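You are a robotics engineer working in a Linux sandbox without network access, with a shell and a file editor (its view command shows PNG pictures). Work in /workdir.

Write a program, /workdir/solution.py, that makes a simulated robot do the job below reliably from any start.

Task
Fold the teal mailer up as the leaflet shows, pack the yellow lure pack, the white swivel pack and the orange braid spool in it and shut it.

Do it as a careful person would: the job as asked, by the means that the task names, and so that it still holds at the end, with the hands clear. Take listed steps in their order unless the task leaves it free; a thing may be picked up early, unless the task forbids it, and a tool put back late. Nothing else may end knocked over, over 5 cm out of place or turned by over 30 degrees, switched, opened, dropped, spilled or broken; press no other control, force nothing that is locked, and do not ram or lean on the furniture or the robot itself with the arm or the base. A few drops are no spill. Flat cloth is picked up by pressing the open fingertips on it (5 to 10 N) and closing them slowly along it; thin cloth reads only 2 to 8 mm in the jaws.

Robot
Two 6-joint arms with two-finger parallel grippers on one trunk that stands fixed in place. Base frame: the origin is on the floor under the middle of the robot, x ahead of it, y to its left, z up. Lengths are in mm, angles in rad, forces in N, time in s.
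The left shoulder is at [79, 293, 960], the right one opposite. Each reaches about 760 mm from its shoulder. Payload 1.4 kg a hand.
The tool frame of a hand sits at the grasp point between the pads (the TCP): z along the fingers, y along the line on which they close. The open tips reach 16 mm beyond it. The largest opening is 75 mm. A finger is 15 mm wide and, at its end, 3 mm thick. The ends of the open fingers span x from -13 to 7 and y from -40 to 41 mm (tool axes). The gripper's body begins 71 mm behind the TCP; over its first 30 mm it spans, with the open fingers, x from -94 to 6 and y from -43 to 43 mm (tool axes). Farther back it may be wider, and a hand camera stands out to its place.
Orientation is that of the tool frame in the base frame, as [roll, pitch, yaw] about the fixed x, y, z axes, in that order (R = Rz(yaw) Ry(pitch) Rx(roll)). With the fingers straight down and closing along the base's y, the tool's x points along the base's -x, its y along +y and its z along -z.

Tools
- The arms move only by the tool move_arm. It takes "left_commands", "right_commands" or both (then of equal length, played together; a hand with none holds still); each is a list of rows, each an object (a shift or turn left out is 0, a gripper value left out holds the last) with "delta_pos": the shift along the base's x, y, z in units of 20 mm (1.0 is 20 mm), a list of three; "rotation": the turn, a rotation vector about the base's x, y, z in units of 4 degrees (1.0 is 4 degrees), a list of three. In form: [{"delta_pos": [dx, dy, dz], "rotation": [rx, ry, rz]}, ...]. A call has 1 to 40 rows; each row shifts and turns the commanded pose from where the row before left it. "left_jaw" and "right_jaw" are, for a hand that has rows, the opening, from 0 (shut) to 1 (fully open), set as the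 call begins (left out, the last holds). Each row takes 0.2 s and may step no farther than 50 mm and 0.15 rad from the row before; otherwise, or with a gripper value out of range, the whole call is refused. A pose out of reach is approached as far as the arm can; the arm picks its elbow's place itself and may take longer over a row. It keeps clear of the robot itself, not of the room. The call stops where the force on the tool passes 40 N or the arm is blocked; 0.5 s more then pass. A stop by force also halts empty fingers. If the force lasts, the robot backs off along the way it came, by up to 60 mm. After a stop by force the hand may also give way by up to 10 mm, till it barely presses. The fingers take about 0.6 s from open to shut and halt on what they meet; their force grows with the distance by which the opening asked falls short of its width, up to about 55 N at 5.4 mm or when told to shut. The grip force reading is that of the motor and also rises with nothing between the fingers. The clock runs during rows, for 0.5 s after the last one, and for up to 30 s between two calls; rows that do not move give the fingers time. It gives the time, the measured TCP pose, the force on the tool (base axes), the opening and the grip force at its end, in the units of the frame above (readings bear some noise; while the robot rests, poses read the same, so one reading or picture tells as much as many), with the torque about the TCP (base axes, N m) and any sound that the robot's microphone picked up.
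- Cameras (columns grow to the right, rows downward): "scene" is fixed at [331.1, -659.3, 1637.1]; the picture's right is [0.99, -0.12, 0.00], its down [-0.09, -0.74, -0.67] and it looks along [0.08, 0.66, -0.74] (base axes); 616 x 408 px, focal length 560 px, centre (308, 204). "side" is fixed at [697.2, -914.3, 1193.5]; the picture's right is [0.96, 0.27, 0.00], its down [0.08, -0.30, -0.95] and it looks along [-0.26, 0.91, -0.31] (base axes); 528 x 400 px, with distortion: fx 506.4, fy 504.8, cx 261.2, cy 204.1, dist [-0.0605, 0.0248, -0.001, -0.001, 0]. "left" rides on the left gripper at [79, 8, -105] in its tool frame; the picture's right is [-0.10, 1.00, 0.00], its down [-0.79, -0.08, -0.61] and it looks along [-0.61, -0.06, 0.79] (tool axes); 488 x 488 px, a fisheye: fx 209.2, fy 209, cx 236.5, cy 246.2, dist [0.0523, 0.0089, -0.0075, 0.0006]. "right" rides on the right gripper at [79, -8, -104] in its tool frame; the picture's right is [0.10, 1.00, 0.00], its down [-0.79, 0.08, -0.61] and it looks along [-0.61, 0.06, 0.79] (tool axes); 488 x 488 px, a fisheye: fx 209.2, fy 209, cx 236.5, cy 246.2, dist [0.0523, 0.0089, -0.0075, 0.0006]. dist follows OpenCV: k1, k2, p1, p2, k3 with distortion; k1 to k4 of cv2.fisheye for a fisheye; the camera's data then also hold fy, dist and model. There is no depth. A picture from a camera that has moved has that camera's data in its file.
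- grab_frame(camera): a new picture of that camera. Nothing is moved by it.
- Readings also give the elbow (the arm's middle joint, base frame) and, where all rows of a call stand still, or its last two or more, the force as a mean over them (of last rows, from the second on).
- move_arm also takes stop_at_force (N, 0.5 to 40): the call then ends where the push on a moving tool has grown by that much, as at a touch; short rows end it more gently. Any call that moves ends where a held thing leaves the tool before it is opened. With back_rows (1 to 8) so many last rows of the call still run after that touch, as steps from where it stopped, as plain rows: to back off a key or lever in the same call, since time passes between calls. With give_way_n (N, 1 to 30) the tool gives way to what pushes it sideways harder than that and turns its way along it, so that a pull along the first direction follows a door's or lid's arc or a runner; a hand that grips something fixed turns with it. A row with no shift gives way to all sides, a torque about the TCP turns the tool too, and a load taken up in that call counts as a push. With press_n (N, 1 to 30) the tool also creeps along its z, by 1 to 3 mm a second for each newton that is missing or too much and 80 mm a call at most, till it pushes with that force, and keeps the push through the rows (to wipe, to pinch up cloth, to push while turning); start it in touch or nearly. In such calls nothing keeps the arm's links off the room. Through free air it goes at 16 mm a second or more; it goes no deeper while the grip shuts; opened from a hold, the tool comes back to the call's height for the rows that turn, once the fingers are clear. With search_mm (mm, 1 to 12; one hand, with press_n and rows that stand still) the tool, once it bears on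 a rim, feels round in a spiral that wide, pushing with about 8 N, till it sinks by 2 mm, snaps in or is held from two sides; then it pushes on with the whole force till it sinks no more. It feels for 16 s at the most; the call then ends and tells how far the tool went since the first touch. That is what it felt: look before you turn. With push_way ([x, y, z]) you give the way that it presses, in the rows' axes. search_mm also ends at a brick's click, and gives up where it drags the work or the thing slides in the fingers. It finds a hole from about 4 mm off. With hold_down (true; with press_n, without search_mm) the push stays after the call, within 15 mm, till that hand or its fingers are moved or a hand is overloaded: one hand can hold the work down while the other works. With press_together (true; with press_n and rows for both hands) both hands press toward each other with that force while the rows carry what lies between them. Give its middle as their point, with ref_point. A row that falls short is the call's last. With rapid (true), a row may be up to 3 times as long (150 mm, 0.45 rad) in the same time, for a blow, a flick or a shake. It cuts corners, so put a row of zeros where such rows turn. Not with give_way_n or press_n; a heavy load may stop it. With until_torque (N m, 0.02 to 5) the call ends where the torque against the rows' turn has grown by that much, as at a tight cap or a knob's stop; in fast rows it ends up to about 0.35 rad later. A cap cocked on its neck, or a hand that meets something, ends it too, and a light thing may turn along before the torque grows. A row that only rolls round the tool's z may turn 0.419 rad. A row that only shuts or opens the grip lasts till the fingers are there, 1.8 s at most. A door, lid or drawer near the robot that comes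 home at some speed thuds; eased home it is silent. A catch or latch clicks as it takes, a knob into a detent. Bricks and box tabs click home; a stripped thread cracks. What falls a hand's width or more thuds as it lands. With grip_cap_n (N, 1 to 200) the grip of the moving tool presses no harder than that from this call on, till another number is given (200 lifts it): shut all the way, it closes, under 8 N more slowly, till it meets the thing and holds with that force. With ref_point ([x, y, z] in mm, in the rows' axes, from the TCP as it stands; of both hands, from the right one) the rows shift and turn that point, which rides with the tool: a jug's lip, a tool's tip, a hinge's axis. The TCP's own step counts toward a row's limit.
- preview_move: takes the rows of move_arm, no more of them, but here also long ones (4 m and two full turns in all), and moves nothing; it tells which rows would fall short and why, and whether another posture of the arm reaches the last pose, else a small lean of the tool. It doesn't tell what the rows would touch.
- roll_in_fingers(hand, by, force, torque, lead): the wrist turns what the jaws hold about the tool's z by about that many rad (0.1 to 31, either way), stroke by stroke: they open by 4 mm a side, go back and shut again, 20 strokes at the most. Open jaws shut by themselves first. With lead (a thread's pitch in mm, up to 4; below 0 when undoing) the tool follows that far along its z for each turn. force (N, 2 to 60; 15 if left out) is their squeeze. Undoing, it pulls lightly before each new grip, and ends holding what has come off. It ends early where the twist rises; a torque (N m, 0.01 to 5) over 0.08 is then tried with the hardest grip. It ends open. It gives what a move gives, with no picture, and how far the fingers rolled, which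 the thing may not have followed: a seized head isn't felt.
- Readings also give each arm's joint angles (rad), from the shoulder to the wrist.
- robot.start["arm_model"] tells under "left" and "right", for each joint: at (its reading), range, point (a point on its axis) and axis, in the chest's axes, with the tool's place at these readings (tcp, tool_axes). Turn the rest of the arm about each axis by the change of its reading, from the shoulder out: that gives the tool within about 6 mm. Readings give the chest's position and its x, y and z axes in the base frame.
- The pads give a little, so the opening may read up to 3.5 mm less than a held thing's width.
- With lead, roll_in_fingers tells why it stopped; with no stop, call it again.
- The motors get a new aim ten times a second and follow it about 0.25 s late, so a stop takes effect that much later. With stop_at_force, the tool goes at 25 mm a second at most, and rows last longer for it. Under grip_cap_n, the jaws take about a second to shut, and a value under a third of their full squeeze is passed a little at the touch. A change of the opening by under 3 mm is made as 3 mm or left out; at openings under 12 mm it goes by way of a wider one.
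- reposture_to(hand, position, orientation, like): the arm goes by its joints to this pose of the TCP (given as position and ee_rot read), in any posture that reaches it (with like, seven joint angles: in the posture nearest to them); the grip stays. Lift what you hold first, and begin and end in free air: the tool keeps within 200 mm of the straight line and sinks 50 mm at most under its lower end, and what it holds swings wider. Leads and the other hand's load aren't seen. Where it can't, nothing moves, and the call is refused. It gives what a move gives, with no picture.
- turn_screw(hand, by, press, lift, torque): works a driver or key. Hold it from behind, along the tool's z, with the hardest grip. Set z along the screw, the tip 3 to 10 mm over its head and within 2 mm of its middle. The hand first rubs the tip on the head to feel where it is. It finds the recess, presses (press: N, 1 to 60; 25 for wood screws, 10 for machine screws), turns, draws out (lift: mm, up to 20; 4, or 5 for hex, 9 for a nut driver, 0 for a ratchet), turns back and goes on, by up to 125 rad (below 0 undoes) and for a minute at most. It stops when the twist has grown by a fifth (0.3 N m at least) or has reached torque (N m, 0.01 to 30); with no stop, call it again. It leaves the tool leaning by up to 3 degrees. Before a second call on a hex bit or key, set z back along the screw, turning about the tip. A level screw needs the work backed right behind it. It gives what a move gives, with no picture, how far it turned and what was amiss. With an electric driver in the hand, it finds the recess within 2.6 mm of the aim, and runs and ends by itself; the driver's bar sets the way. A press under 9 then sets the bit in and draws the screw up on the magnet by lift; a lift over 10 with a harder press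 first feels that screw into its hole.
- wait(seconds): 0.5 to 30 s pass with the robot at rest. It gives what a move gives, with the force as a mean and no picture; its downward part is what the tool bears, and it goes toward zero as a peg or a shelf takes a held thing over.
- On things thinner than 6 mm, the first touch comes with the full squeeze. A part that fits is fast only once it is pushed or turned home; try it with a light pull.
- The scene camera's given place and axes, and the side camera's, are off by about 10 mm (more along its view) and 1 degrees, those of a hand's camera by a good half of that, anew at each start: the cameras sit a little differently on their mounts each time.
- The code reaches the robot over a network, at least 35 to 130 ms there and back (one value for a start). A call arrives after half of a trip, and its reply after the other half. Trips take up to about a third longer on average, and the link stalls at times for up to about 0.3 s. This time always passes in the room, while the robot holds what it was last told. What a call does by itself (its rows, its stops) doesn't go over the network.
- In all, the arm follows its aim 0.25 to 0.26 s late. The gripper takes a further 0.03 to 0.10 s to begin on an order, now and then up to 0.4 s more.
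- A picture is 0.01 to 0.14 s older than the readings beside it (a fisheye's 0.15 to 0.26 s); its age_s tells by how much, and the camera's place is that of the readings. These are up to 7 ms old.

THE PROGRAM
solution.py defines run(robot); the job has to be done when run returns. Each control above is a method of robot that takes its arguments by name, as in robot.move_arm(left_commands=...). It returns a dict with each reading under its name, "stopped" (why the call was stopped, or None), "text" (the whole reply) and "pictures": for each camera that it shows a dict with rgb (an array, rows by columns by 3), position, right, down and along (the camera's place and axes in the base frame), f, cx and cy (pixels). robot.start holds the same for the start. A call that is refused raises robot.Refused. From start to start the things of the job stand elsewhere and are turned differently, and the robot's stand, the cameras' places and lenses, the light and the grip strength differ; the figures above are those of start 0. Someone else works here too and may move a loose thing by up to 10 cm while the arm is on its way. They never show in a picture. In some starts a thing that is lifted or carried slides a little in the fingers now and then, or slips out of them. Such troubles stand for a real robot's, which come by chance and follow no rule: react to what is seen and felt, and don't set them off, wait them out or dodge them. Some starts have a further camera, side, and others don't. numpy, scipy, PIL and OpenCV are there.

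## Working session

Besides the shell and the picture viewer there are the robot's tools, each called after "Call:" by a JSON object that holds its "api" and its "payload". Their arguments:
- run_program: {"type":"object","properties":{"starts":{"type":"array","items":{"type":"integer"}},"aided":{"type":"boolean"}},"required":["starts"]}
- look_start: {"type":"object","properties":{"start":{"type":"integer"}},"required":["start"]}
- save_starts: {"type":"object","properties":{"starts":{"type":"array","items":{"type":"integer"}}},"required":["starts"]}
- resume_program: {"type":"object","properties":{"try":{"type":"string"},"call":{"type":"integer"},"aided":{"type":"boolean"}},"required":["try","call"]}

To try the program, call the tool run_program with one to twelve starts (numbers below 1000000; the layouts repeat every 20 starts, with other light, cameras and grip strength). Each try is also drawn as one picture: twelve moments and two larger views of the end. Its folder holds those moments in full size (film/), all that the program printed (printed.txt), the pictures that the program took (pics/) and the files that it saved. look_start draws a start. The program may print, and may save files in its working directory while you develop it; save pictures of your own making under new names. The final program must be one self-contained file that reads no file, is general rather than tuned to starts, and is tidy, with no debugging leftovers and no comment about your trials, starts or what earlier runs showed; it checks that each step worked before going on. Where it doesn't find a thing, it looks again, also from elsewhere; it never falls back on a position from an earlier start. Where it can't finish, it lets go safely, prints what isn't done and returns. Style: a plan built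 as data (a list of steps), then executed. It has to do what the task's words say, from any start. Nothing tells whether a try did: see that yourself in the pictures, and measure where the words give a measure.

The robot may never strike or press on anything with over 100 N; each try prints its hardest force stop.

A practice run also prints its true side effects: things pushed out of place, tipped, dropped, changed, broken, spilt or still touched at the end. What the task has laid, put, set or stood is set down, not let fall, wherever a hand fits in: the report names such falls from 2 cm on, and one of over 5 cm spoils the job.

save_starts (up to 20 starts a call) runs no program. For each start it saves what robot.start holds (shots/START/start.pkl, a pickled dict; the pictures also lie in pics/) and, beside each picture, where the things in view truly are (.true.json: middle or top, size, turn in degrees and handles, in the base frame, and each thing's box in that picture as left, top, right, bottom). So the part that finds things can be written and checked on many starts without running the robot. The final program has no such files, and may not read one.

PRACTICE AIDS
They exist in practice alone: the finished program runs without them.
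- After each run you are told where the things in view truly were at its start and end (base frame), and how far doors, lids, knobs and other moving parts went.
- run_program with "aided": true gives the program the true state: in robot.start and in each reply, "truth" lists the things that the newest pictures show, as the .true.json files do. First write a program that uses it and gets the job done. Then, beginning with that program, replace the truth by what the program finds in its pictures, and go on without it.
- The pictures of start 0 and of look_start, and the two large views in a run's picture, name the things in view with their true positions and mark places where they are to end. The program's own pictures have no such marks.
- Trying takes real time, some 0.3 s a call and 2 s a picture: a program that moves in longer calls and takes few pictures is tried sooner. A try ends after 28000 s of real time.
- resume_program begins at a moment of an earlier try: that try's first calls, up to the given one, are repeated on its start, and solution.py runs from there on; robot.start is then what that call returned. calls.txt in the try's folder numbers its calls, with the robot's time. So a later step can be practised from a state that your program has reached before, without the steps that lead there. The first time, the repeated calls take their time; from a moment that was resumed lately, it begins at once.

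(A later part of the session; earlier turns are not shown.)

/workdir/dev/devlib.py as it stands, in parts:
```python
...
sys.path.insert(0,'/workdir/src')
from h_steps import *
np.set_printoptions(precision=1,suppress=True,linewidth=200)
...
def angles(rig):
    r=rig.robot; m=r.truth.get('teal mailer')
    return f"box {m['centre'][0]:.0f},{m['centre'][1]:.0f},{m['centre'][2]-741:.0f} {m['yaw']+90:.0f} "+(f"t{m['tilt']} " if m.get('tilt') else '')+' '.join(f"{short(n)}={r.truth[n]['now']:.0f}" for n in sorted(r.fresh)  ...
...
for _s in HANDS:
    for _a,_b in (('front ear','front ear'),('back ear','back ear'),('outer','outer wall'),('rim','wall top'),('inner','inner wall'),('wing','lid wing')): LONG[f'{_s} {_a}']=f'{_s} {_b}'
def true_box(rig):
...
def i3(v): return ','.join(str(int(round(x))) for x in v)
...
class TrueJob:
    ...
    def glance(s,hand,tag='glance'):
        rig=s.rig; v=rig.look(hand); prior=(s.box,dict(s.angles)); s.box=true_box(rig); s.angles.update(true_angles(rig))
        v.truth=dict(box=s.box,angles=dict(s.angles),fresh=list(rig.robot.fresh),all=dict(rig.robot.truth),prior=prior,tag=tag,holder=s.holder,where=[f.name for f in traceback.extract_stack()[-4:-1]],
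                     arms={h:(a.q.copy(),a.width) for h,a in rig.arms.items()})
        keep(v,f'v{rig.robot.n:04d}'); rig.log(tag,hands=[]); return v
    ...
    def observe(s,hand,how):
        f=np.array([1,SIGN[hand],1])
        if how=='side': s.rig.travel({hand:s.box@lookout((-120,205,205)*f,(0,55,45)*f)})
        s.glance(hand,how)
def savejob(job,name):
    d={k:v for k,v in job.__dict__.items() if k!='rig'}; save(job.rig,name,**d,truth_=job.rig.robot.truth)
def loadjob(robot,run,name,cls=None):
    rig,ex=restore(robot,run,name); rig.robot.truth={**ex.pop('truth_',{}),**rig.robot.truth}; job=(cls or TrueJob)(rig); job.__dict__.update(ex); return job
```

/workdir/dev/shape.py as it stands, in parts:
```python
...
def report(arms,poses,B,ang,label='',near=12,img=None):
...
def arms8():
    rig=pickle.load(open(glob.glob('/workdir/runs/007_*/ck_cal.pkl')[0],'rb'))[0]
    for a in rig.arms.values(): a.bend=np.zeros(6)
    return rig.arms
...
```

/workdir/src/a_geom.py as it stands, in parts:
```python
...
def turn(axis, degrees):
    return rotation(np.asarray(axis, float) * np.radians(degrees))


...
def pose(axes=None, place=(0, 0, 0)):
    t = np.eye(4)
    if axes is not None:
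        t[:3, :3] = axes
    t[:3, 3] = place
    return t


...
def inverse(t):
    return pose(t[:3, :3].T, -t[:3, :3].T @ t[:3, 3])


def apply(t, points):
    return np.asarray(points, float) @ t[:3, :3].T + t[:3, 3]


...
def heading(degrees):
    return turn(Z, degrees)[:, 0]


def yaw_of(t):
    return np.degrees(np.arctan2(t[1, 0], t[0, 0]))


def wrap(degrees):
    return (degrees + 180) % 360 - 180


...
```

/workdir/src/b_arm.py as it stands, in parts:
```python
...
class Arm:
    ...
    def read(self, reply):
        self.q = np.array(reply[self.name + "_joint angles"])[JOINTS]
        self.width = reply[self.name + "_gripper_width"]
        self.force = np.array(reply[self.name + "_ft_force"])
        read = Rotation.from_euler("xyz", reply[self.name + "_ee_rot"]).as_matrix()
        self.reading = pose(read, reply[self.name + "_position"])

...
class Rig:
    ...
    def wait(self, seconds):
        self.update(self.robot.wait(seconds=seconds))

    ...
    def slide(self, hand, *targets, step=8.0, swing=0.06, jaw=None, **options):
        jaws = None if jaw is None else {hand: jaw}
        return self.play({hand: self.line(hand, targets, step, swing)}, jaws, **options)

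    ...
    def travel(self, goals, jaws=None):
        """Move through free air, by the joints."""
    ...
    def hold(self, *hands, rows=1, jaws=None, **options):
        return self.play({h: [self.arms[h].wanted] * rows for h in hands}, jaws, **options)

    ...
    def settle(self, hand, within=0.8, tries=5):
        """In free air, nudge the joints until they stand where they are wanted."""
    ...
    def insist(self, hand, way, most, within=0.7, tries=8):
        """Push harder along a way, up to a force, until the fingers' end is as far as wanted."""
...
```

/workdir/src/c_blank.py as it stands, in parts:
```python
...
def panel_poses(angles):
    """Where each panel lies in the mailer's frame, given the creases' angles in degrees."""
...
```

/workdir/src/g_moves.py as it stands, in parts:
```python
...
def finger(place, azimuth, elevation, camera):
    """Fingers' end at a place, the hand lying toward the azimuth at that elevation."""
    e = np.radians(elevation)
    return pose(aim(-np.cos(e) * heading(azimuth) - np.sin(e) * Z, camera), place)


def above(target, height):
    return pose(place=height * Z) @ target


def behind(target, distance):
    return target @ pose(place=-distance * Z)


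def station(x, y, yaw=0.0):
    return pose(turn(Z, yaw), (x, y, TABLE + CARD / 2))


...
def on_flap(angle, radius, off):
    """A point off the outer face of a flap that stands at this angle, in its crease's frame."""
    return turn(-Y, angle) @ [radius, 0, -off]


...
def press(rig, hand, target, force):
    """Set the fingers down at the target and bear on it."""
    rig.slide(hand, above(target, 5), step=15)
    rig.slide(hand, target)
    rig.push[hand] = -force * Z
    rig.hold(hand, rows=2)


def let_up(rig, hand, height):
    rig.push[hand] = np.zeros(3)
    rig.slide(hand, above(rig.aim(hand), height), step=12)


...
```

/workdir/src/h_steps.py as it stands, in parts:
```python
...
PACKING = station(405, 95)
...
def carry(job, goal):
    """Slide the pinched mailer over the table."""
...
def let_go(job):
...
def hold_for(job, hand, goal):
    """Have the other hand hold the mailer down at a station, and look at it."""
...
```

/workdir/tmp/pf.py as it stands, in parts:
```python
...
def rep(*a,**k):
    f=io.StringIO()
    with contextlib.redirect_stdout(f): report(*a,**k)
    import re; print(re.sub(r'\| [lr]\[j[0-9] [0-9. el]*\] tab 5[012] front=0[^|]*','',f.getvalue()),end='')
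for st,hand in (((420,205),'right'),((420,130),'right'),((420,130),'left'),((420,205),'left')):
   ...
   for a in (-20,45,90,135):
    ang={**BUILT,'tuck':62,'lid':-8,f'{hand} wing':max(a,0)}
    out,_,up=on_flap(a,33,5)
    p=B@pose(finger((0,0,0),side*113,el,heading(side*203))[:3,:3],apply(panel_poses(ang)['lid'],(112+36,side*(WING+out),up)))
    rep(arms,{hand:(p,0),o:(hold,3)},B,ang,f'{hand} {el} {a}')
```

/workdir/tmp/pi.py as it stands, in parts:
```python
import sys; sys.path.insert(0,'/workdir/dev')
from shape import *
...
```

```bash
cd /workdir && cat > tmp/pj.py <<'E'
import sys; sys.path.insert(0,'/workdir/dev')
from shape import *
arms=arms8()
BUILT={'front':89,'back':89,'lid':-8,'tuck':16,**{f'{h} {e}':90 for h in HANDS for e in('front ear','back ear','outer','rim','inner')}}
for st in ((405,95,0),(420,130,0),(420,90,-20)):
  B=station(*st); print(st)
  for ln in (0,20,30):
   for u in (0,12):
    for z in (8,75):
     report(arms,{'right':(B@pose(turn(X,ln)@aim(-Z,-Y),(u,-5,z)),44)},B,BUILT,f' {ln} {u} {z} lure',near=20)
  for u in (-20,16):
    report(arms,{'right':(B@pose(turn(Y,-15)@turn(X,20)@aim(-Z,-Y),(u,-5,7)),0)},B,BUILT,f' push {u}',near=20)
  for ln in (15,25):
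   for z in (8,75):
    report(arms,{'right':(B@pose(turn(Y,-ln)@aim(-Z,-X),(-15,30,z)),62)},B,BUILT,f' {ln} {z} spool',near=20)
    report(arms,{'right':(B@pose(turn(Y,-ln)@aim(-Z,-X),(-15,-35,z)),48)},B,BUILT,f' {ln} {z} swivel',near=20)
E
python tmp/pj.py | sed 's/tab [0-9]*//'
```

```text
(405, 95, 0)
 0 0 8 lure: right UNREACHABLE  front=14 back=14 lid=10 left outer=20 left rim=17 left inner=17 left wing=10 |
 0 0 75 lure: right UNREACHABLE  |
 0 12 8 lure: right UNREACHABLE  back=3 lid=1 left outer=20 left rim=17 left inner=17 left wing=0 |
 0 12 75 lure: right UNREACHABLE  lid=8 tuck=11 left wing=8 |
 20 0 8 lure: r[j3 0.80 el 1.1]  front=12 back=12 lid=9 tuck=0 left wing=20 |
 20 0 75 lure: r[j3 0.61 el 1.0]  lid=19 tuck=19 |
 20 12 8 lure: r[j3 0.76 el 1.0]  back=2 lid=0 tuck=0 left wing=13 |
 20 12 75 lure: r[j3 0.56 el 0.9]  lid=8 tuck=7 |
 30 0 8 lure: r[j3 1.07 el 1.4]  front=10 back=9 lid=8 tuck=0 |
 30 0 75 lure: r[j3 0.88 el 1.3]  lid=18 tuck=18 |
 30 12 8 lure: r[j3 1.03 el 1.3]  back=1 lid=0 tuck=0 right wing=20 |
 30 12 75 lure: r[j3 0.84 el 1.2]  lid=7 tuck=6 |
 push -20: r[j3 1.21 el 1.6]  front=1 |
 push 16: r[j3 1.14 el 1.4]  front=17 tuck=19 |
 15 8 spool: r[j3 0.48 el 0.7]  front=18 lid=1 tuck=10 left front ear=10 left back ear=17 left outer=12 left rim=7 left inner=6 left wing=0 |
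 15 8 swivel: r[j3 0.78 el 1.2]  front=19 lid=0 tuck=2 right front ear=12 right back ear=19 right outer=14 right rim=8 right inner=8 right wing=0 |
 15 75 spool: right UNREACHABLE  lid=9 tuck=1 left wing=16 |
 15 75 swivel: r[j3 0.58 el 1.1]  lid=9 tuck=1 right wing=16 |
 25 8 spool: r[j3 0.76 el 1.0]  front=8 lid=12 left front ear=8 left back ear=20 left outer=10 left rim=5 left inner=5 left wing=12 |
 25 8 swivel: r[j3 1.00 el 1.5]  front=8 lid=12 right front ear=10 right outer=12 right rim=6 right inner=7 right wing=12 |
 25 75 spool: r[j3 0.57 el 0.9]  tuck=16 |
 25 75 swivel: r[j3 0.81 el 1.4]  tuck=16 |
(420, 130, 0)
 0 0 8 lure: right UNREACHABLE  front=14 back=14 lid=10 left outer=20 left rim=17 left inner=17 left wing=10 |
 0 0 75 lure: right UNREACHABLE  |
 0 12 8 lure: right UNREACHABLE  back=3 lid=1 left outer=20 left rim=17 left inner=17 left wing=0 |
 0 12 75 lure: right UNREACHABLE  lid=8 tuck=11 left wing=8 |
 20 0 8 lure: r[j3 0.60 el 0.7]  front=12 back=12 lid=9 tuck=0 left wing=19 |
 20 0 75 lure: r[j3 0.34 el 0.5]  lid=19 tuck=19 |
 20 12 8 lure: r[j2 0.49 el 0.5]  back=1 lid=0 tuck=0 left wing=13 |
 20 12 75 lure: right UNREACHABLE  lid=7 tuck=7 |
 30 0 8 lure: r[j3 0.95 el 1.1]  front=10 back=9 lid=8 tuck=0 |
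 30 0 75 lure: r[j3 0.76 el 1.0]  lid=18 tuck=18 |
 30 12 8 lure: r[j3 0.90 el 1.0]  back=1 lid=0 tuck=0 |
 30 12 75 lure: r[j3 0.70 el 0.9]  lid=6 tuck=6 |
 push -20: r[j3 1.09 el 1.3]  front=1 |
 push 16: r[j1 0.99 el 1.1]  front=16 tuck=19 |
 15 8 spool: right UNREACHABLE  front=18 lid=1 left front ear=10 left back ear=17 left outer=12 left rim=6 left inner=6 left wing=0 |
 15 8 swivel: r[j3 0.60 el 0.9]  front=19 lid=0 tuck=3 right front ear=12 right back ear=19 right outer=14 right rim=8 right inner=8 right wing=1 |
 15 75 spool: right UNREACHABLE  lid=9 tuck=1 left wing=16 |
 15 75 swivel: r[j3 0.39 el 0.7]  lid=9 tuck=1 right wing=16 |
 25 8 spool: right UNREACHABLE  front=8 lid=12 left front ear=8 left outer=10 left rim=5 left inner=5 left wing=12 |
 25 8 swivel: r[j3 0.86 el 1.2]  front=8 lid=12 right front ear=10 right outer=12 right rim=6 right inner=6 right wing=12 |
 25 75 spool: right UNREACHABLE  tuck=16 |
 25 75 swivel: r[j3 0.67 el 1.1]  tuck=16 |
(420, 90, -20)
 0 0 8 lure: right UNREACHABLE  front=14 back=14 lid=10 left outer=20 left rim=17 left inner=17 left wing=10 |
 0 0 75 lure: right UNREACHABLE  |
 0 12 8 lure: right UNREACHABLE  back=3 lid=0 left outer=20 left rim=17 left inner=17 left wing=0 |
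 0 12 75 lure: right UNREACHABLE  lid=8 tuck=11 left wing=8 |
 20 0 8 lure: r[j3 0.88 el 1.1]  front=12 back=12 lid=9 tuck=2 left wing=20 |
 20 0 75 lure: r[j3 0.68 el 1.0]  lid=19 tuck=19 |
 20 12 8 lure: r[j3 0.85 el 1.1]  back=1 lid=0 tuck=0 left wing=13 |
 20 12 75 lure: r[j3 0.66 el 1.0]  lid=7 tuck=7 |
 30 0 8 lure: r[j1 1.17 el 1.5]  front=9 back=9 lid=8 tuck=4 |
 30 0 75 lure: r[j3 1.03 el 1.4]  lid=18 tuck=18 |
 30 12 8 lure: r[j1 1.15 el 1.4]  back=1 lid=0 tuck=0 |
 30 12 75 lure: r[j3 1.00 el 1.3]  lid=6 tuck=6 |
 push -20: r[j3 1.11 el 1.4]  front=1 |
 push 16: r[j3 1.08 el 1.3]  front=16 |
 15 8 spool: right UNREACHABLE  front=18 lid=1 left front ear=10 left back ear=17 left outer=12 left rim=7 left inner=7 left wing=0 |
 15 8 swivel: r[j3 0.65 el 1.1]  front=18 lid=0 right front ear=12 right back ear=19 right outer=14 right rim=9 right inner=8 right wing=1 |
 15 75 spool: right UNREACHABLE  lid=9 tuck=1 left wing=16 |
 15 75 swivel: r[j3 0.45 el 1.0]  lid=9 tuck=0 right wing=16 |
 25 8 spool: r[j3 0.37 el 0.5]  front=8 lid=12 left front ear=8 left back ear=20 left outer=10 left rim=5 left inner=4 left wing=12 |
 25 8 swivel: r[j5 0.73 el 1.3]  front=8 lid=12 right front ear=10 right outer=12 right rim=7 right inner=6 right wing=12 |
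 25 75 spool: right UNREACHABLE  tuck=16 |
 25 75 swivel: r[j3 0.58 el 1.2]  tuck=16 |
```

```bash
cd /workdir && cat > src/i_pack.py <<'E'
from h_steps import *
# ---------------------------------------------------------------- steps: packing

ITEMS = {"yellow lure pack": (105, 36, 20), "white swivel pack": (56, 40, 18), "orange braid spool": (54, 54, 18)}
# Where each thing is set down on the mailer's floor: u, v, the way the hand's camera faces
# and how far the hand leans clear of the lid.
BERTHS = {"yellow lure pack": (17, -5, -90, 15), "white swivel pack": (-14, -34, 180, 0),
          "orange braid spool": (-15, 33, 180, 0)}
LEAN = 25


def grip_on(thing, height, camera_heading):
    """The hand on a thing's two faces, leaning toward its camera, tips just over the ground."""
    place = thing[:3, 3] - (height / 2 - 5) * Z
    return finger(place, camera_heading, 90 - LEAN, heading(camera_heading))


def pick_up(job, name):
    rig, (length, width, height) = job.rig, ITEMS[name]
    thing = job.find(name)
    across = width if length > OPENING else length
    facing = yaw_of(thing) + (0 if across == width else 90)
    liked = BERTHS[name][2]
    facing = liked if length == width else liked + wrap(2 * (facing - liked)) / 2
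    grip = grip_on(thing, height, facing)
    rig.travel({"right": above(grip, 70)}, {"right": min(across + 18, OPENING)})
    rig.slide("right", above(grip, 25))
    rig.settle("right")
    rig.slide("right", grip)
    rig.settle("right")
    rig.hold("right", rows=8, jaws={"right": 0}, grip_cap_n=25)
    rig.log(name, rig.robot.last['right_grasp_force'], hands=["right"])
    job.held = inverse(rig.arms["right"].tip()) @ pose(turn(Z, facing), thing[:3, 3])
    rig.laden = True
    rig.slide("right", above(grip, 75))
    job.check_grip(name)


def set_in(job, name):
    rig, (u, v, facing, tilt), (_, width, height) = job.rig, BERTHS[name], ITEMS[name]
    rise = (CARD + height * np.cos(np.radians(tilt)) + width * np.sin(np.radians(tilt))) / 2

    def hand(clear):
        return job.box @ pose(turn(Y, -tilt) @ turn(Z, facing), (u, v, rise + clear)) @ inverse(job.held)

    rig.slide("right", hand(78), step=15)
    job.glance("right")
    job.check_grip(name)
    rig.slide("right", hand(66))
    rig.settle("right")
    rig.slide("right", hand(25))
    rig.settle("right")
    rig.slide("right", hand(4))
    rig.push["right"] = -2 * Z
    rig.slide("right", hand(0))
    rig.hold("right", rows=2)
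    rig.log('set', hands=["right"]); job.check_grip(name)
    rig.laden, rig.push["right"] = False, np.zeros(3)
    rig.hold("right")
    rig.hold("right", rows=3, jaws={"right": rig.arms["right"].width + 7}, grip_cap_n=200)
    rig.slide("right", behind(rig.aim("right"), 18), hand(75))
    job.find(name)


def push_back(job, name):
    """Slide a thing toward the back wall with the shut fingers, clear of the tuck's way."""
    rig, (_, width, _) = job.rig, ITEMS[name]
    u, v, _ = apply(inverse(job.box), job.find(name)[:3, 3])

    def at(u, z):
        return job.box @ pose(turn(Y, -15) @ turn(X, 20) @ aim(-Z, -Y), (u, v, z))

    rig.hold("right", rows=3, jaws={"right": 0})
    rig.slide("right", at(u - width / 2 - 14, 70), at(u - width / 2 - 12, 9), step=10)
    rig.settle("right", 1.5)
    rig.slide("right", at(FRONT - CARD / 2 - width - 2, 9), step=3)
    rig.insist("right", job.box[:3, 0], 1.0)
    rig.log('pushed', hands=["right"])
    rig.push["right"] = np.zeros(3)
    rig.slide("right", at(0, 12), at(-5, 75), step=10)
    job.find(name)
E
sed -i 's/^from h_steps import \*/from i_pack import */' dev/devlib.py
cat >> dev/devlib.py <<'E'
def true_item(rig,name):
    m=rig.robot.truth[name]; return pose(turn(Z,m['yaw']),m['centre'])
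def _snap(s,hand,tag):
    return s.glance(hand,tag)
def _find(s,name):
    s.glance('right','find'); m=s.rig.robot.truth[name]; t=true_item(s.rig,name)
    print('  ',name.split()[1],name in s.rig.robot.fresh,i3(apply(inverse(s.box),t[:3,3])),round(m['yaw']-yaw_of(s.box)),'tilt',m['tilt']); return t
def _check(s,name): _find(s,name)
TrueJob.find=_find; TrueJob.check_grip=_check
E
cat > solution.py <<'E'
import sys; sys.path.insert(0,'/workdir/dev')
from devlib import *
def run(robot):
    job=loadjob(robot,50,'left'); rig=job.rig
    rig.travel({'left':PARK['left']}); carry(job,PACKING); let_go(job)
    rig.travel({'right':pose(aim(-Z,-X),(420,-170,900))})
    for n in ITEMS:
        pick_up(job,n); set_in(job,n)
        if 'lure' in n: push_back(job,n)
    rig.travel({'right':PARK['right']}); job.observe('right','side'); savejob(job,'packed')
E
```

```text
(no output)
```

Call:
{"api": "resume_program", "payload": {"try": "050_start8", "call": 526, "aided": true}}

```text
start 8: the program crashed; ended at 1016 s after 115 calls; force stops 0; side effects: order braid is still touched; picture: runs/051_start8/film.png
truly, at the start (base frame, mm): teal mailer middle [347.0, 160.0, 741.0], turned -90.0 degrees; yellow lure pack middle [494.0, -191.0, 762.0], turned -89.0 degrees; teal mailer inside top [351.0, 160.0, 743.0], turned -90.0 degrees; white swivel pack middle [354.0, -203.0, 761.0], turned -89.0 degrees; orange braid spool middle [426.0, -172.0, 761.0], turned -89.0 degrees; teal mailer right inner wall middle [348.0, -27.0, 741.0], turned to 0.0 degrees (shut 90.0, open 0.0); teal mailer front wall middle [264.0, 160.0, 741.0], turned to 0.0 degrees (shut 90.0, open 0.0); teal mailer right wall top middle [348.0, 5.0, 741.0], turned to 0.0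 degrees (shut 90.0, open 0.0); order board middle [426.0, -192.0, 746.0], turned -89.0 degrees; teal mailer right front ear middle [266.0, 46.0, 741.0], turned to -0.0 degrees (shut 90.0, open 0.0); teal mailer right outer wall middle [348.0, 37.0, 741.0], turned to -0.0 degrees (shut 90.0, open 0.0); teal mailer back wall middle [430.0, 160.0, 741.0], turned to -0.0 degrees (shut 90.0, open 0.0); teal mailer left front ear middle [265.0, 273.0, 741.0], turned to -0.0 degrees (shut 90.0, open 0.0); teal mailer left outer wall middle [347.0, 282.0, 741.0], turned to -0.0 degrees (shut 90.0, open 0.0); teal mailer right back ear middle [429.0, 47.0, 741.0], turned to 0.0 degrees (shut 90.0, open 0.0); teal mailer left wall top middle [346.0, 315.0, 741.0], turned to 0.0 degrees (shut 90.0, open 0.0)
truly, at the end (base frame, mm): teal mailer middle [399.0, 143.0, 741.0], turned -84.0 degrees; yellow lure pack middle [434.0, 138.0, 753.0], turned -83.0 degrees; teal mailer inside top [403.0, 143.0, 743.0], turned -84.0 degrees; white swivel pack middle [390.0, 105.0, 752.0], turned -85.0 degrees; orange braid spool middle [423.0, -172.0, 833.0], turned -89.0 degrees; order board middle [426.0, -192.0, 746.0], turned -89.0 degrees; teal mailer right lid wing middle [476.0, 47.0, 851.0], turned to 0.3 degrees (shut 90.0, open 0.0); teal mailer right wall top middle [409.0, 53.0, 799.0], turned to 92.2 degrees (shut 90.0, open 0.0); teal mailer right outer wall middle [409.0, 50.0, 771.0], turned to 89.5 degrees (shut 90.0, open 0.0); teal mailer right front ear middle [379.0, 50.0, 769.0], turned to 89.5 degrees (shut 90.0, open 0.0); teal mailer right inner wall middle [409.0, 57.0, 771.0], turned to 87.1 degrees (shut 90.0, open 0.0); teal mailer right back ear middle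 [439.0, 56.0, 769.0], turned to 89.5 degrees (shut 90.0, open 0.0); teal mailer left lid wing middle [454.0, 252.0, 851.0], turned to 0.2 degrees (shut 90.0, open 0.0); teal mailer left wall top middle [390.0, 232.0, 800.0], turned to 90.0 degrees (shut 90.0, open 0.0); teal mailer left front ear middle [360.0, 229.0, 769.0], turned to 89.5 degrees (shut 90.0, open 0.0); teal mailer left outer wall middle [389.0, 236.0, 771.0], turned to 89.5 degrees (shut 90.0, open 0.0)
truly, parts that move: teal mailer right inner wall turns from 90 (shut) to 0 (open) degrees: 0 at the start, 0 to 109.3 on the way, 87.1 at the end; teal mailer front wall turns from 90 (shut) to 0 (open) degrees: 0 at the start, 0 to 89.8 on the way, 89.7 at the end; teal mailer right wall top turns from 90 (shut) to 0 (open) degrees: 0 at the start, 0 to 96.7 on the way, 92.2 at the end; teal mailer right front ear turns from 90 (shut) to 0 (open) degrees: -0 at the start, -0 to 90 on the way, 89.5 at the end; teal mailer right outer wall turns from 90 (shut) to 0 (open) degrees: -0 at the start, -0.7 to 90.4 on the way, 89.5 at the end; teal mailer back wall turns from 90 (shut) to 0 (open) degrees: -0 at the start, -0 to 92.6 on the way, 89.4 at the end; teal mailer left front ear turns from 90 (shut) to 0 (open) degrees: -0 at the start, -0 to 90 on the way, 89.5 at the end; teal mailer left outer wall turns from 90 (shut) to 0 (open) degrees: -0 at the start, -0 to 90.4 on the way, 89.5 at the end
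find box 409,106,0 1 LWT=90 lid=-10 RBE=90 RFE=90 RIW=87 ROW=90 RWT=92 tuck=16
   lure True 80,-299,20 -90 tilt 0
yellow lure pack 22.3 r 81,-299,16 m 2,0,0 w35 f -2,0,0 box 409,106,0 1 B=89 LFE=90
find box 409,106,0 1 
   lure True 77,-299,92 -90 tilt 0
glance box 400,144,0 5 F=90
find box 400,144,0 5 
   lure True 22,-44,94 -94 tilt 14
set r 19,-5,12 m -1,-1,-1 w35 f -1,-1,3 box 400,144,0 5 LBE=90 LIW=89 LOW=90
find box 400,144,0 5 
   lure True 18,-7,16 -90 tilt 15
find box 400,145,0 5 
   lure True 18,-9,12 -90 tilt 0
find box 400,145,0 5 
   lure True 18,-9,12 -90 tilt 0
pushed r 14,-5,13 m 0,1,3 w0 f -3,-2,0 box 400,144,0 5 
find box 400,144,0 5 
   lure True 35,-7,12 -90 tilt 0
find box 400,144,0 5 
   swivel True -76,-342,20 -94 tilt 0
white swivel pack 24.9 r -78,-343,13 m -2,-1,-2 w56 f 0,0,1 box 400,144,0 5 
find box 400,144,0 5 
   swivel True -75,-342,94 -94 tilt 0
glance box 400,144,0 5 
find box 400,144,0 5 
   swivel True -13,-36,88 -90 tilt 0
set r -16,-38,4 m -2,-1,0 w56 f -1,0,4 box 400,144,0 5 
find box 400,144,0 5 
   swivel True -13,-36,10 -91 tilt 0
find box 399,143,0 6 
   swivel True -13,-36,10 -91 tilt 0
find box 399,143,0 6 
   braid True -6,-316,20 -95 tilt 0
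orange braid spool 22.8 r -5,-317,15 m 1,0,0 w53 f 0,0,1 box 399,143,0 6 
find box 399,143,0 6 
   braid True -9,-316,92 -95 tilt 0
Traceback (most recent call last):
  File "solution.py", line 8, in run
    pick_up(job,n); set_in(job,n)
                    ~~~~~~^^^^^^^
  File "/workdir/src/i_pack.py", line 46, in set_in
    rig.slide("right", hand(78), step=15)
    ~~~~~~~~~^^^^^^^^^^^^^^^^^^^^^^^^^^^^
  File "/workdir/src/b_arm.py", line 226, in slide
    return self.play({hand: self.line(hand, targets, step, swing)}, jaws, **options)
                            ~~~~~~~~~^^^^^^^^^^^^^^^^^^^^^^^^^^^^
  File "/workdir/src/b_arm.py", line 219, in line
    raise Trouble(f"the {hand} hand cannot reach {target[:3, 3].round()}")
a_geom.Trouble: the right hand cannot reach [381. 174. 826.]
```

```bash
cd /workdir && python - <<'E'
s=open('src/i_pack.py').read()
s=s.replace('''    def hand(clear):
        return job.box @ pose(turn(Y, -tilt) @ turn(Z, facing), (u, v, rise + clear)) @ inverse(job.held)

    rig.slide("right", hand(78), step=15)
''','''    def hand(clear, u=u, v=v):
        return job.box @ pose(turn(Y, -tilt) @ turn(Z, facing), (u, v, rise + clear)) @ inverse(job.held)

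    rig.slide("right", hand(78, u - 15, -205), hand(78, u - 15), step=15)
''')
s=s.replace('''    rig.slide("right", behind(rig.aim("right"), 18), hand(75))
    job.find(name)
''','''    rig.slide("right", behind(rig.aim("right"), 18), hand(75))
    job.find(name)


def leave_box(job):
    rig = job.rig
    u, v, z = apply(inverse(job.box), rig.aim("right")[:3, 3])
    rig.slide("right", *(pose(place=job.box[:3, :3] @ shift) @ rig.aim("right")
                         for shift in ((-25 - u, 0, 5), (-25 - u, -190 - v, 20))), step=20)
''')
open('src/i_pack.py','w').write(s)
E
cat > solution.py <<'E'
import sys; sys.path.insert(0,'/workdir/dev')
from devlib import *
def run(robot):
    job=loadjob(robot,50,'left'); rig=job.rig
    rig.travel({'left':PARK['left']}); carry(job,PACKING); let_go(job)
    rig.travel({'right':pose(aim(-Z,-X),(420,-170,900))})
    for n in ITEMS:
        pick_up(job,n); set_in(job,n)
        if 'lure' in n: push_back(job,n)
        leave_box(job)
    job.observe('right','side'); savejob(job,'packed')
E
```

```text
(no output)
```

Call:
{"api": "resume_program", "payload": {"try": "050_start8", "call": 526, "aided": true}}

```text
start 8: the program ran to its end; ended at 1040 s after 131 calls; force stops 0; side effects: none; picture: runs/052_start8/film.png
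truly, at the start (base frame, mm): teal mailer middle [347.0, 160.0, 741.0], turned -90.0 degrees; yellow lure pack middle [494.0, -191.0, 762.0], turned -89.0 degrees; teal mailer inside top [351.0, 160.0, 743.0], turned -90.0 degrees; white swivel pack middle [354.0, -203.0, 761.0], turned -89.0 degrees; orange braid spool middle [426.0, -172.0, 761.0], turned -89.0 degrees; teal mailer right inner wall middle [348.0, -27.0, 741.0], turned to 0.0 degrees (shut 90.0, open 0.0); teal mailer front wall middle [264.0, 160.0, 741.0], turned to 0.0 degrees (shut 90.0, open 0.0); teal mailer right wall top middle [348.0, 5.0, 741.0], turned to 0.0 degrees (shut 90.0, open 0.0); order board middle [426.0, -192.0, 746.0], turned -89.0 degrees; teal mailer right front ear middle [266.0, 46.0, 741.0], turned to -0.0 degrees (shut 90.0, open 0.0); teal mailer right outer wall middle [348.0, 37.0, 741.0], turned to -0.0 degrees (shut 90.0, open 0.0); teal mailer back wall middle [430.0, 160.0, 741.0], turned to -0.0 degrees (shut 90.0, open 0.0); teal mailer left front ear middle [265.0, 273.0, 741.0], turned to -0.0 degrees (shut 90.0, open 0.0); teal mailer left outer wall middle [347.0, 282.0, 741.0], turned to -0.0 degrees (shut 90.0, open 0.0); teal mailer right back ear middle [429.0, 47.0, 741.0], turned to 0.0 degrees (shut 90.0, open 0.0); teal mailer left wall top middle [346.0, 315.0, 741.0], turned to 0.0 degrees (shut 90.0, open 0.0)
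truly, at the end (base frame, mm): teal mailer middle [408.0, 104.0, 741.0], turned -88.0 degrees; yellow lure pack middle [442.0, 99.0, 753.0], turned -88.0 degrees; teal mailer inside top [412.0, 104.0, 743.0], turned -88.0 degrees; white swivel pack middle [396.0, 69.0, 752.0], turned -89.0 degrees; orange braid spool middle [394.0, 136.0, 752.0], turned -87.0 degrees; teal mailer right lid wing middle [475.0, 3.0, 852.0], turned to 0.1 degrees (shut 90.0, open 0.0); teal mailer right wall top middle [410.0, 14.0, 799.0], turned to 92.2 degrees (shut 90.0, open 0.0); teal mailer tuck flap middle [479.0, 106.0, 928.0], turned to 16.5 degrees (shut 90.0, open 0.0); teal mailer lid middle [472.0, 106.0, 851.0], turned to -10.2 degrees (shut 90.0, open 0.0); teal mailer right outer wall middle [410.0, 10.0, 771.0], turned to 89.5 degrees (shut 90.0, open 0.0); teal mailer right inner wall middle [410.0, 18.0, 771.0], turned to 87.1 degrees (shut 90.0, open 0.0); teal mailer front wall middle [354.0, 102.0, 770.0], turned to 89.7 degrees (shut 90.0, open 0.0); teal mailer back wall middle [462.0, 106.0, 771.0], turned to 89.4 degrees (shut 90.0, open 0.0); teal mailer left wall top middle [405.0, 194.0, 800.0], turned to 90.0 degrees (shut 90.0, open 0.0); teal mailer left lid wing middle [469.0, 209.0, 852.0], turned to 0.2 degrees (shut 90.0, open 0.0); teal mailer left inner wall middle [405.0, 190.0, 771.0], turned to 89.3 degrees (shut 90.0, open 0.0)
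truly, parts that move: teal mailer right inner wall turns from 90 (shut) to 0 (open) degrees: 0 at the start, 0 to 87.1 on the way, 87.1 at the end; teal mailer front wall turns from 90 (shut) to 0 (open) degrees: 0 at the start, 0 to 89.7 on the way, 89.7 at the end; teal mailer right wall top turns from 90 (shut) to 0 (open) degrees: 0 at the start, 0 to 92.2 on the way, 92.2 at the end; teal mailer right front ear turns from 90 (shut) to 0 (open) degrees: -0 at the start, -0 to 89.5 on the way, 89.5 at the end; teal mailer right outer wall turns from 90 (shut) to 0 (open) degrees: -0 at the start, -0 to 89.5 on the way, 89.5 at the end; teal mailer back wall turns from 90 (shut) to 0 (open) degrees: -0 at the start, -0 to 89.4 on the way, 89.4 at the end; teal mailer left front ear turns from 90 (shut) to 0 (open) degrees: -0 at the start, -0 to 89.5 on the way, 89.5 at the end; teal mailer left outer wall turns from 90 (shut) to 0 (open) degrees: -0 at the start, -0 to 89.5 on the way, 89.5 at the end
find box 409,105,0 1 B=89 F=90 LWT=90 lid=-10 RIW=87 ROW=90 RWT=92 tuck=16
   lure True 80,-298,20 -90 tilt 0
yellow lure pack 22.2 r 81,-298,17 m 1,2,2 w35 f -1,-1,0 box 409,105,0 1 LIW=89 LOW=90
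find box 409,105,0 1 
   lure True 78,-298,90 -90 tilt 1
glance box 409,105,0 1 
find box 409,105,0 1 
   lure True 4,-6,92 -90 tilt 15
set r 17,-6,11 m -2,-2,-1 w35 f -1,-1,6 box 409,105,0 1 LFE=90
find box 409,105,0 1 
   lure True 17,-6,16 -89 tilt 15
find box 408,105,0 1 LBE=90
   lure True 18,-7,12 -90 tilt 0
find box 408,105,0 1 
   lure True 18,-7,12 -90 tilt 0
pushed r 12,-4,13 m 0,2,3 w0 f -2,-2,1 box 409,105,0 1 
find box 409,105,0 1 
   lure True 33,-7,12 -89 tilt 0
find box 409,105,0 1 
   swivel True -60,-307,20 -90 tilt 0
white swivel pack 25.7 r -59,-307,16 m 1,1,1 w56 f 0,0,0 box 409,105,0 1 
find box 409,105,0 1 
   swivel True -60,-306,92 -91 tilt 0
glance box 409,105,0 1 
find box 409,105,0 1 
   swivel True -29,-33,88 -91 tilt 0
set r -15,-36,7 m -2,-2,0 w56 f -2,-1,4 box 409,105,0 1 
find box 409,105,0 1 RFE=90
   swivel True -14,-35,10 -90 tilt 0
find box 408,104,0 2 
   swivel True -13,-35,10 -91 tilt 0
find box 408,104,0 2 
   braid True 8,-276,20 -91 tilt 0
orange braid spool 23.0 r 8,-277,15 m 0,0,-1 w53 f -1,-1,0 box 408,104,0 2 
find box 408,104,0 2 
   braid True 8,-276,94 -91 tilt 0
glance box 408,104,0 2 
find box 408,104,0 2 
   braid True -27,33,90 -89 tilt 0
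set r -16,31,5 m -2,0,-1 w53 f 0,-2,5 box 408,104,0 2 
find box 408,104,0 2 
   braid True -13,32,10 -89 tilt 1
find box 408,104,0 2 
   braid True -13,32,10 -89 tilt 0
side box 408,104,0 2 
CHECKPOINT packed call 657
```

```bash
cd /workdir && cat > tmp/pk.py <<'E'
import sys; sys.path.insert(0,'/workdir/dev')
from shape import *
import io,contextlib,re
arms=arms8()
BUILT={'front':89,'back':89,'lid':-10,'tuck':62,**{f'{h} {e}':90 for h in HANDS for e in('front ear','back ear','outer','rim','inner')}}
def rep(*a,**k):
    f=io.StringIO()
    with contextlib.redirect_stdout(f): report(*a,**k)
    print(re.sub(r'\| [lr]\[j[0-9] [0-9. el]*\] tab 5[012] front=0[^|]*','',f.getvalue()),end='')
for st in ((405,105),):
 B=station(*st)
 for hand in HANDS:
  side=SIGN[hand]; o=OTHER[hand]; s=SIGN[o]; t=np.radians(28)
  hold=B@panel_poses(BUILT)['front']@pose(aim(np.cos(t)*X-s*np.sin(t)*Y,s*Y),(-FRONT-33,s*55,0))
  for el,h in ((20,52),(30,52)):
   for a,d,w in ((-15,58,0),(-15,36,0),(50,36,0),(95,36,50),(120,36,38),(160,36,13)):
    ang={**BUILT,f'{hand} wing':max(a,0),f'{o} wing':95 if hand=='left' else 0}
    out,_,up=on_flap(a,d,1.5); e=np.radians(el)
    p=B@panel_poses(ang)['lid']@pose(aim(-side*np.cos(e)*Y-np.sin(e)*X,X),(112+h,side*(WING+out),up-w/2))
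    rep(arms,{hand:(p,w),o:(hold,3)},B,ang,f'{hand} {el} {a}')
 print('close')
 for hand in ('right',):
  side=SIGN[hand]; o=OTHER[hand]; s=SIGN[o]
  hold=B@finger((0,s*92,61),s*90,45,s*Y+Z)
  for sl in (20,35):
   for L,T in ((43,61),(50,85),(55,110),(70,110)):
    ang={**BUILT,'lid':L,'tuck':T,'left wing':95,'right wing':95}
    r=30; half=np.radians(90-T/2); w=2*(r*np.sin(half)+1.5*np.cos(half))
    F=B@panel_poses(ang)['lid']@pose(turn(-Y,T/2),(216,0,0))
    p=F@pose(turn(-side*X,-sl)@aim(Z,side*Y),(0,0,r*np.cos(half)))
    rep(arms,{hand:(p,w),o:(hold,60)},B,ang,f'{hand} {sl} {L} {T} w{w:.0f}')
E
python tmp/pk.py
```

```text
left 20 -15: left UNREACHABLE tab 29 | hands 174
left 20 -15: left UNREACHABLE tab 30 left wing=5 | hands 154
left 20 50: l[j3 0.14 el 1.4] tab 37 left wing=12 | hands 123
left 20 95: l[j3 0.25 el 1.4] tab 30 | hands 96
left 20 120: l[j3 0.34 el 1.5] tab 31 | hands 89
left 20 160: l[j4 0.36 el 1.5] tab 32 lid=1 left wing=1 | hands 94
left 30 -15: left UNREACHABLE tab 48 | hands 173
left 30 -15: l[j3 0.13 el 1.2] tab 49 left wing=4 | hands 154
left 30 50: l[j3 0.27 el 1.5] tab 56 left wing=9 | hands 122
left 30 95: l[j3 0.34 el 1.4] tab 48 | hands 96
left 30 120: l[j3 0.41 el 1.5] tab 50 | hands 88
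left 30 160: l[j3 0.48 el 1.5] tab 51 lid=0 left wing=1 | hands 94
right 20 -15: right UNREACHABLE tab 29 BOARD 0 | hands 174
right 20 -15: right UNREACHABLE tab 30 BOARD 0 right wing=5 | hands 154
right 20 50: right UNREACHABLE tab 37 BOARD 5 | hands 123
right 20 95: right UNREACHABLE tab 30 BOARD 0 | hands 96
right 20 120: right UNREACHABLE tab 31 BOARD 5 | hands 89
right 20 160: right UNREACHABLE tab 32 BOARD 19 lid=1 right wing=0 | hands 94
right 30 -15: right UNREACHABLE tab 48 BOARD 16 | hands 173
right 30 -15: right UNREACHABLE tab 49 BOARD 17 right wing=3 | hands 154
right 30 50: right UNREACHABLE tab 56 BOARD 24 right wing=9 | hands 122
right 30 95: right UNREACHABLE tab 48 BOARD 16 | hands 96
right 30 120: right UNREACHABLE tab 50 BOARD 19 | hands 88
right 30 160: right UNREACHABLE tab 51 lid=0 right wing=0 | hands 94
close
right 20 43 61 w53: right UNREACHABLE tab 139 | l[j3 0.27 el 1.4] tab -9 | hands 81
right 20 50 85 w46: r[j3 0.57 el 1.0] tab 134 | l[j3 0.27 el 1.4] tab -9 | hands 80
right 20 55 110 w37: r[j3 1.00 el 1.4] tab 113 | l[j3 0.27 el 1.4] tab -9 | hands 80
right 20 70 110 w37: r[j4 1.25 el 1.7] tab 83 | l[j3 0.27 el 1.4] tab -9 | hands 80
right 35 43 61 w53: r[j3 0.49 el 0.9] tab 134 | l[j3 0.27 el 1.4] tab -9 | hands 82
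right 35 50 85 w46: r[j3 0.99 el 1.4] tab 129 | l[j3 0.27 el 1.4] tab -9 | hands 81
right 35 55 110 w37: r[j2 1.30 el 1.8] tab 108 | l[j3 0.27 el 1.4] tab -9 | hands 81
right 35 70 110 w37: r[j2 1.05 el 2.0] tab 79 | l[j3 0.27 el 1.4] tab -9 | hands 82
```

```bash
cd /workdir && python - <<'E'
s=open('tmp/pk.py').read()
s=s.replace('for st in ((405,105),):','for st in ((405,105),(410,85,15)):').replace('((20,52),(30,52))','((15,50),)').replace('np.sin(e)*X,X)','np.sin(e)*X,-X)')
s=s.replace('s*Y+Z)','s*Y-Z)').replace('for sl in (20,35)','for sl in (32,)')
open('tmp/pk.py','w').write(s)
E
python tmp/pk.py
```

```text
left 15 -15: left UNREACHABLE tab 60 | hands 174
left 15 -15: left UNREACHABLE tab 61 left wing=3 | hands 155
left 15 50: left UNREACHABLE tab 68 left wing=3 | hands 123
left 15 95: l[j3 0.08 el 1.3] tab 39 | hands 97
left 15 120: l[j3 0.20 el 1.4] tab 39 lid=5 left wing=5 | hands 89
left 15 160: l[j4 0.25 el 1.4] tab 38 lid=0 tuck=1 left wing=0 | hands 95
right 15 -15: r[j4 0.27 el 1.6] tab 33 BOARD 1 | hands 174
right 15 -15: r[j4 0.29 el 1.7] tab 35 BOARD 3 right wing=3 | hands 155
right 15 50: r[j4 0.33 el 1.9] tab 42 BOARD 10 right wing=3 | hands 123
right 15 95: r[j4 0.36 el 1.8] tab 39 BOARD 7 | hands 97
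right 15 120: r[j4 0.38 el 1.8] tab 39 BOARD 7 lid=5 right wing=5 | hands 89
right 15 160: r[j4 0.41 el 1.7] tab 38 BOARD 6 lid=0 tuck=1 right wing=0 | hands 95
close
right 32 43 61 w53: r[j3 0.37 el 0.8] tab 135 | l[j5 0.52 el 2.0] tab 71 tuck=12 left wing=11 | hands 34
right 32 50 85 w46: r[j3 0.91 el 1.4] tab 130 | l[j5 0.52 el 2.0] tab 71 lid=10 left wing=10 | hands 36
right 32 55 110 w37: r[j3 1.30 el 1.7] tab 109 | l[j5 0.52 el 2.0] tab 71 lid=8 tuck=12 left wing=8 | hands 29
right 32 70 110 w37: r[j2 1.10 el 2.0] tab 79 | l[j5 0.52 el 2.0] tab 71 lid=8 left wing=9 | hands 18
left 15 -15: l[j4 0.24 el 1.7] tab 33 | hands 175
left 15 -15: l[j4 0.23 el 1.8] tab 35 left wing=3 | hands 156
left 15 50: l[j4 0.23 el 2.1] tab 42 left wing=4 | hands 125
left 15 95: l[j4 0.25 el 2.1] tab 39 | hands 98
left 15 120: l[j4 0.26 el 2.1] tab 39 lid=5 left wing=5 | hands 90
left 15 160: l[j4 0.28 el 2.1] tab 38 lid=1 tuck=1 left wing=0 | hands 95
right 15 -15: right UNREACHABLE tab 60 | hands 175
right 15 -15: right UNREACHABLE tab 61 right wing=3 | hands 155
right 15 50: r[j4 0.22 el 0.9] tab 42 BOARD 10 right wing=3 | hands 124
right 15 95: r[j4 0.22 el 0.9] tab 39 BOARD 7 XMAX 635 | hands 98
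right 15 120: r[j4 0.22 el 1.0] tab 39 BOARD 7 lid=5 right wing=6 | hands 90
right 15 160: r[j4 0.22 el 1.0] tab 38 BOARD 6 lid=0 tuck=1 right wing=0 | hands 95
close
right 32 43 61 w53: right UNREACHABLE tab 135 | l[j2 0.76 el 2.3] tab 71 tuck=11 left wing=10 | hands 34
right 32 50 85 w46: r[j3 0.74 el 1.3] tab 130 | l[j2 0.76 el 2.3] tab 71 lid=10 left wing=9 | hands 36
right 32 55 110 w37: r[j5 1.16 el 1.8] tab 109 | l[j2 0.76 el 2.3] tab 71 lid=8 tuck=12 left wing=8 | hands 29
right 32 70 110 w37: r[j2 0.97 el 2.1] tab 79 | l[j2 0.76 el 2.3] tab 71 lid=8 left wing=9 | hands 18
```

```bash
cd /workdir && cat > src/j_shut.py <<'E'
from i_pack import *
# ---------------------------------------------------------------- steps: the lid

LID_STATIONS = {"left": station(410, 85, 15), "right": station(405, 105)}
LID_START, LID_END = FRONT + WALL, FRONT + WALL + LID


def panel(job, name, **angles):
    """A panel's frame, with some creases at other angles than they have now."""
    return job.box @ panel_poses({**job.angles, **angles})[name]


def fold_tuck(job):
    """Pinch the tuck flap and turn it past square, the lid leaning back to meet it."""
    rig, hand, slant = job.rig, "right", np.radians(50)
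    hold_for(job, hand, LID_STATIONS[hand])
    grip = pose(aim(-np.cos(slant) * X + np.sin(slant) * Y, -Y), (LID_END + 22, -35, 0))

    def at(tuck, lid):
        return panel(job, "tuck", lid=lid, tuck=tuck) @ grip

    start = job.angles["tuck"], job.angles["lid"]
    rig.travel({hand: behind(at(*start), 75)}, {hand: 36})
    rig.slide(hand, behind(at(*start), 55))
    rig.settle(hand, 1.5)
    rig.slide(hand, at(*start))
    rig.hold(hand, rows=4, jaws={hand: 0})
    rig.log('pinched', hands=[hand])
    rig.slide(hand, *(at(*a) for a in arc(start, (108, -22))))
    rig.wait(12)
    rig.log('twisted', hands=[hand])
    rig.slide(hand, *(at(*a) for a in arc((108, -22), (62, start[1]))))
    rig.hold(hand, rows=3, jaws={hand: 30})
    rig.slide(hand, behind(at(62, start[1]), 70), step=12)
    job.observe(hand, "side")


def fold_wing(job, hand):
    """Push a wing round with one finger and squeeze it against the lid, the other behind it."""
    rig, side, wing = job.rig, SIGN[hand], f"{hand} wing"
    hold_for(job, hand, LID_STATIONS[hand])
    lid = panel(job, "lid")
    axes = aim(-side * Y - 0.22 * X, -X)

    def at(angle, radius, width, back=0):
        out, _, up = on_flap(angle, radius, 1.5)
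        return lid @ pose(axes, (LID_START + 48, side * (WING + out + back), up - width / 2))

    start = min(job.angles[wing], 20) - 25
    rig.travel({hand: above(at(start, 36, 0, 45), 30)}, {hand: 0})
    rig.slide(hand, at(start, 36, 0, 25), at(start, 36, 0), step=12)
    for angle, width, force in ((15, 0, 0.8), (45, 0, 1.2), (70, 20, 1.5), (85, 50, 1.8), (105, 48, 2),
                                (122, 38, 2.2), (136, 29, 2), (149, 22, 1.5), (162, 14, 1)):
        rig.push[hand] = force * lid[:3, :3] @ turn(side * X, min(angle, 110)) @ Z
        rig.slide(hand, at(angle, 36, width), step=5, jaw=width)
        rig.log(angle, hands=[hand])
    rig.wait(12)
    rig.log('held', hands=[hand])
    rig.push[hand] = np.zeros(3)
    for angle, width in ((136, 29), (105, 48), (75, 50)):
        rig.slide(hand, at(angle, 36, width), jaw=width)
    rig.slide(hand, above(at(75, 36, 50, 60), 25), step=15)
    job.observe(hand, "side")


def bear_on_rim(job, hand):
    """Hold the mailer down by a side wall's top, clear of the lid."""
    rig, side = job.rig, SIGN[hand]
    let_go(job)
    rim = job.box @ finger((0, side * 93, WALL + 4), side * 90, 40, side * Y - Z)
    rig.travel({hand: pose(place=job.box[:3, :3] @ (0, side * 30, 30)) @ rim}, {hand: 56})
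    job.glance(hand)
    rim = job.box @ finger((0, side * 93, WALL + 4), side * 90, 40, side * Y - Z)
    rig.slide(hand, above(rim, 10))
    rig.settle(hand)
    press(rig, hand, rim, 10)


def lower_lid(job, hand):
    """Push the lid most of the way down, so that it comes to rest half shut."""
    rig, side = job.rig, SIGN[hand]

    def at(angle):
        place = apply(panel(job, "lid", lid=angle), (LID_START + 78, side * 35, -5))
        return pose(job.box[:3, :3] @ turn(-side * X, 60 - 0.3 * angle) @ aim(-Z, side * Y), place)

    start = job.angles["lid"] - 14
    rig.travel({hand: behind(at(start), 110)}, {hand: 0})
    rig.slide(hand, at(start), step=12)
    for angle, in arc((start + 20,), (72,)):
        rig.push[hand] = 1.2 * panel(job, "lid", lid=angle)[:3, 2]
        rig.slide(hand, at(angle))
        rig.log(round(angle), hands=[hand])
    rig.wait(10)
    rig.log('held', hands=[hand])
    rig.push[hand] = np.zeros(3)
    rig.slide(hand, at(55), at(35), at(22), behind(at(22), 40))
    job.glance(hand)


def tuck_in(job, hand):
    """Straddle the edge between lid and tuck, squeeze the tuck in and bring it down behind
    the front wall."""
    rig, side, radius, slant = job.rig, SIGN[hand], 30, 25

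    def span(tuck):
        return 2 * radius * np.cos(np.radians(tuck / 2)) + 3 * np.sin(np.radians(tuck / 2))

    def at(lid, tuck):
        lean = job.box[:3, :3] @ turn(-Y, max(lid + tuck / 2 - 90, -5))
        touch = apply(panel(job, "tuck", lid=lid, tuck=tuck), (LID_END + radius, 0, -CARD / 2))
        return pose(lean @ turn(-side * X, slant) @ aim(-Z, side * Y), touch + lean @ (span(tuck) / 2, 0, 2.3))

    lid, tuck = job.angles["lid"], job.angles["tuck"]
    rig.travel({hand: above(at(lid, tuck), 35)}, {hand: span(tuck)})
    rig.slide(hand, above(at(lid, tuck), 10))
    rig.settle(hand)
    job.glance(hand)
    rig.slide(hand, at(lid, tuck), at(54, tuck), step=4)
    rig.log('on', hands=[hand])
    force = 0.5
    for goal in np.linspace(tuck, 112, 6)[1:]:
        way = panel(job, "tuck", lid=54, tuck=goal)[:3, 2]
        rig.push[hand] = way * force
        rig.slide(hand, at(54, goal), step=3, jaw=span(goal))
        short = rig.insist(hand, way, 5, within=1.5, tries=3)
        force = max(rig.push[hand] @ way + 0.2 * min(short, 0), 0)
        rig.log(round(goal), round(force, 1), hands=[hand])
    job.glance(hand)
    for lid in (60, 65, 70):
        rig.slide(hand, at(lid, 112), step=3)
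        rig.log('down', lid, hands=[hand])
    job.glance(hand)

    def on_lid(lid, lean, width):
        axes = job.box[:3, :3] @ turn(-Y, lean)
        touch = apply(panel(job, "lid", lid=lid), (LID_END - radius, 0, -CARD / 2))
        return pose(axes @ turn(-side * X, slant) @ aim(-Z, side * Y), touch + axes @ (-width / 2, 0, 2.3))

    rig.push[hand] = -1.5 * Z
    rig.slide(hand, on_lid(72, 10, span(112)), on_lid(76, -5, span(112)), step=3)
    rig.log('let', hands=[hand])
    rig.push[hand] = -3 * Z
    rig.slide(hand, on_lid(91, -8, span(112)), step=3)
    rig.insist(hand, -Z, 8)
    rig.log('shut', hands=[hand])
    rig.wait(15)
    let_up(rig, hand, 40)
    job.glance(hand)
E
sed -i 's/^from i_pack import \*/from j_shut import */' dev/devlib.py
cat > solution.py <<'E'
import sys; sys.path.insert(0,'/workdir/dev')
from devlib import *
def run(robot):
    job=loadjob(robot,52,'packed'); rig=job.rig
    fold_tuck(job); savejob(job,'tuck')
    fold_wing(job,'right'); fold_wing(job,'left'); savejob(job,'wings')
E
```

```text
(no output)
```

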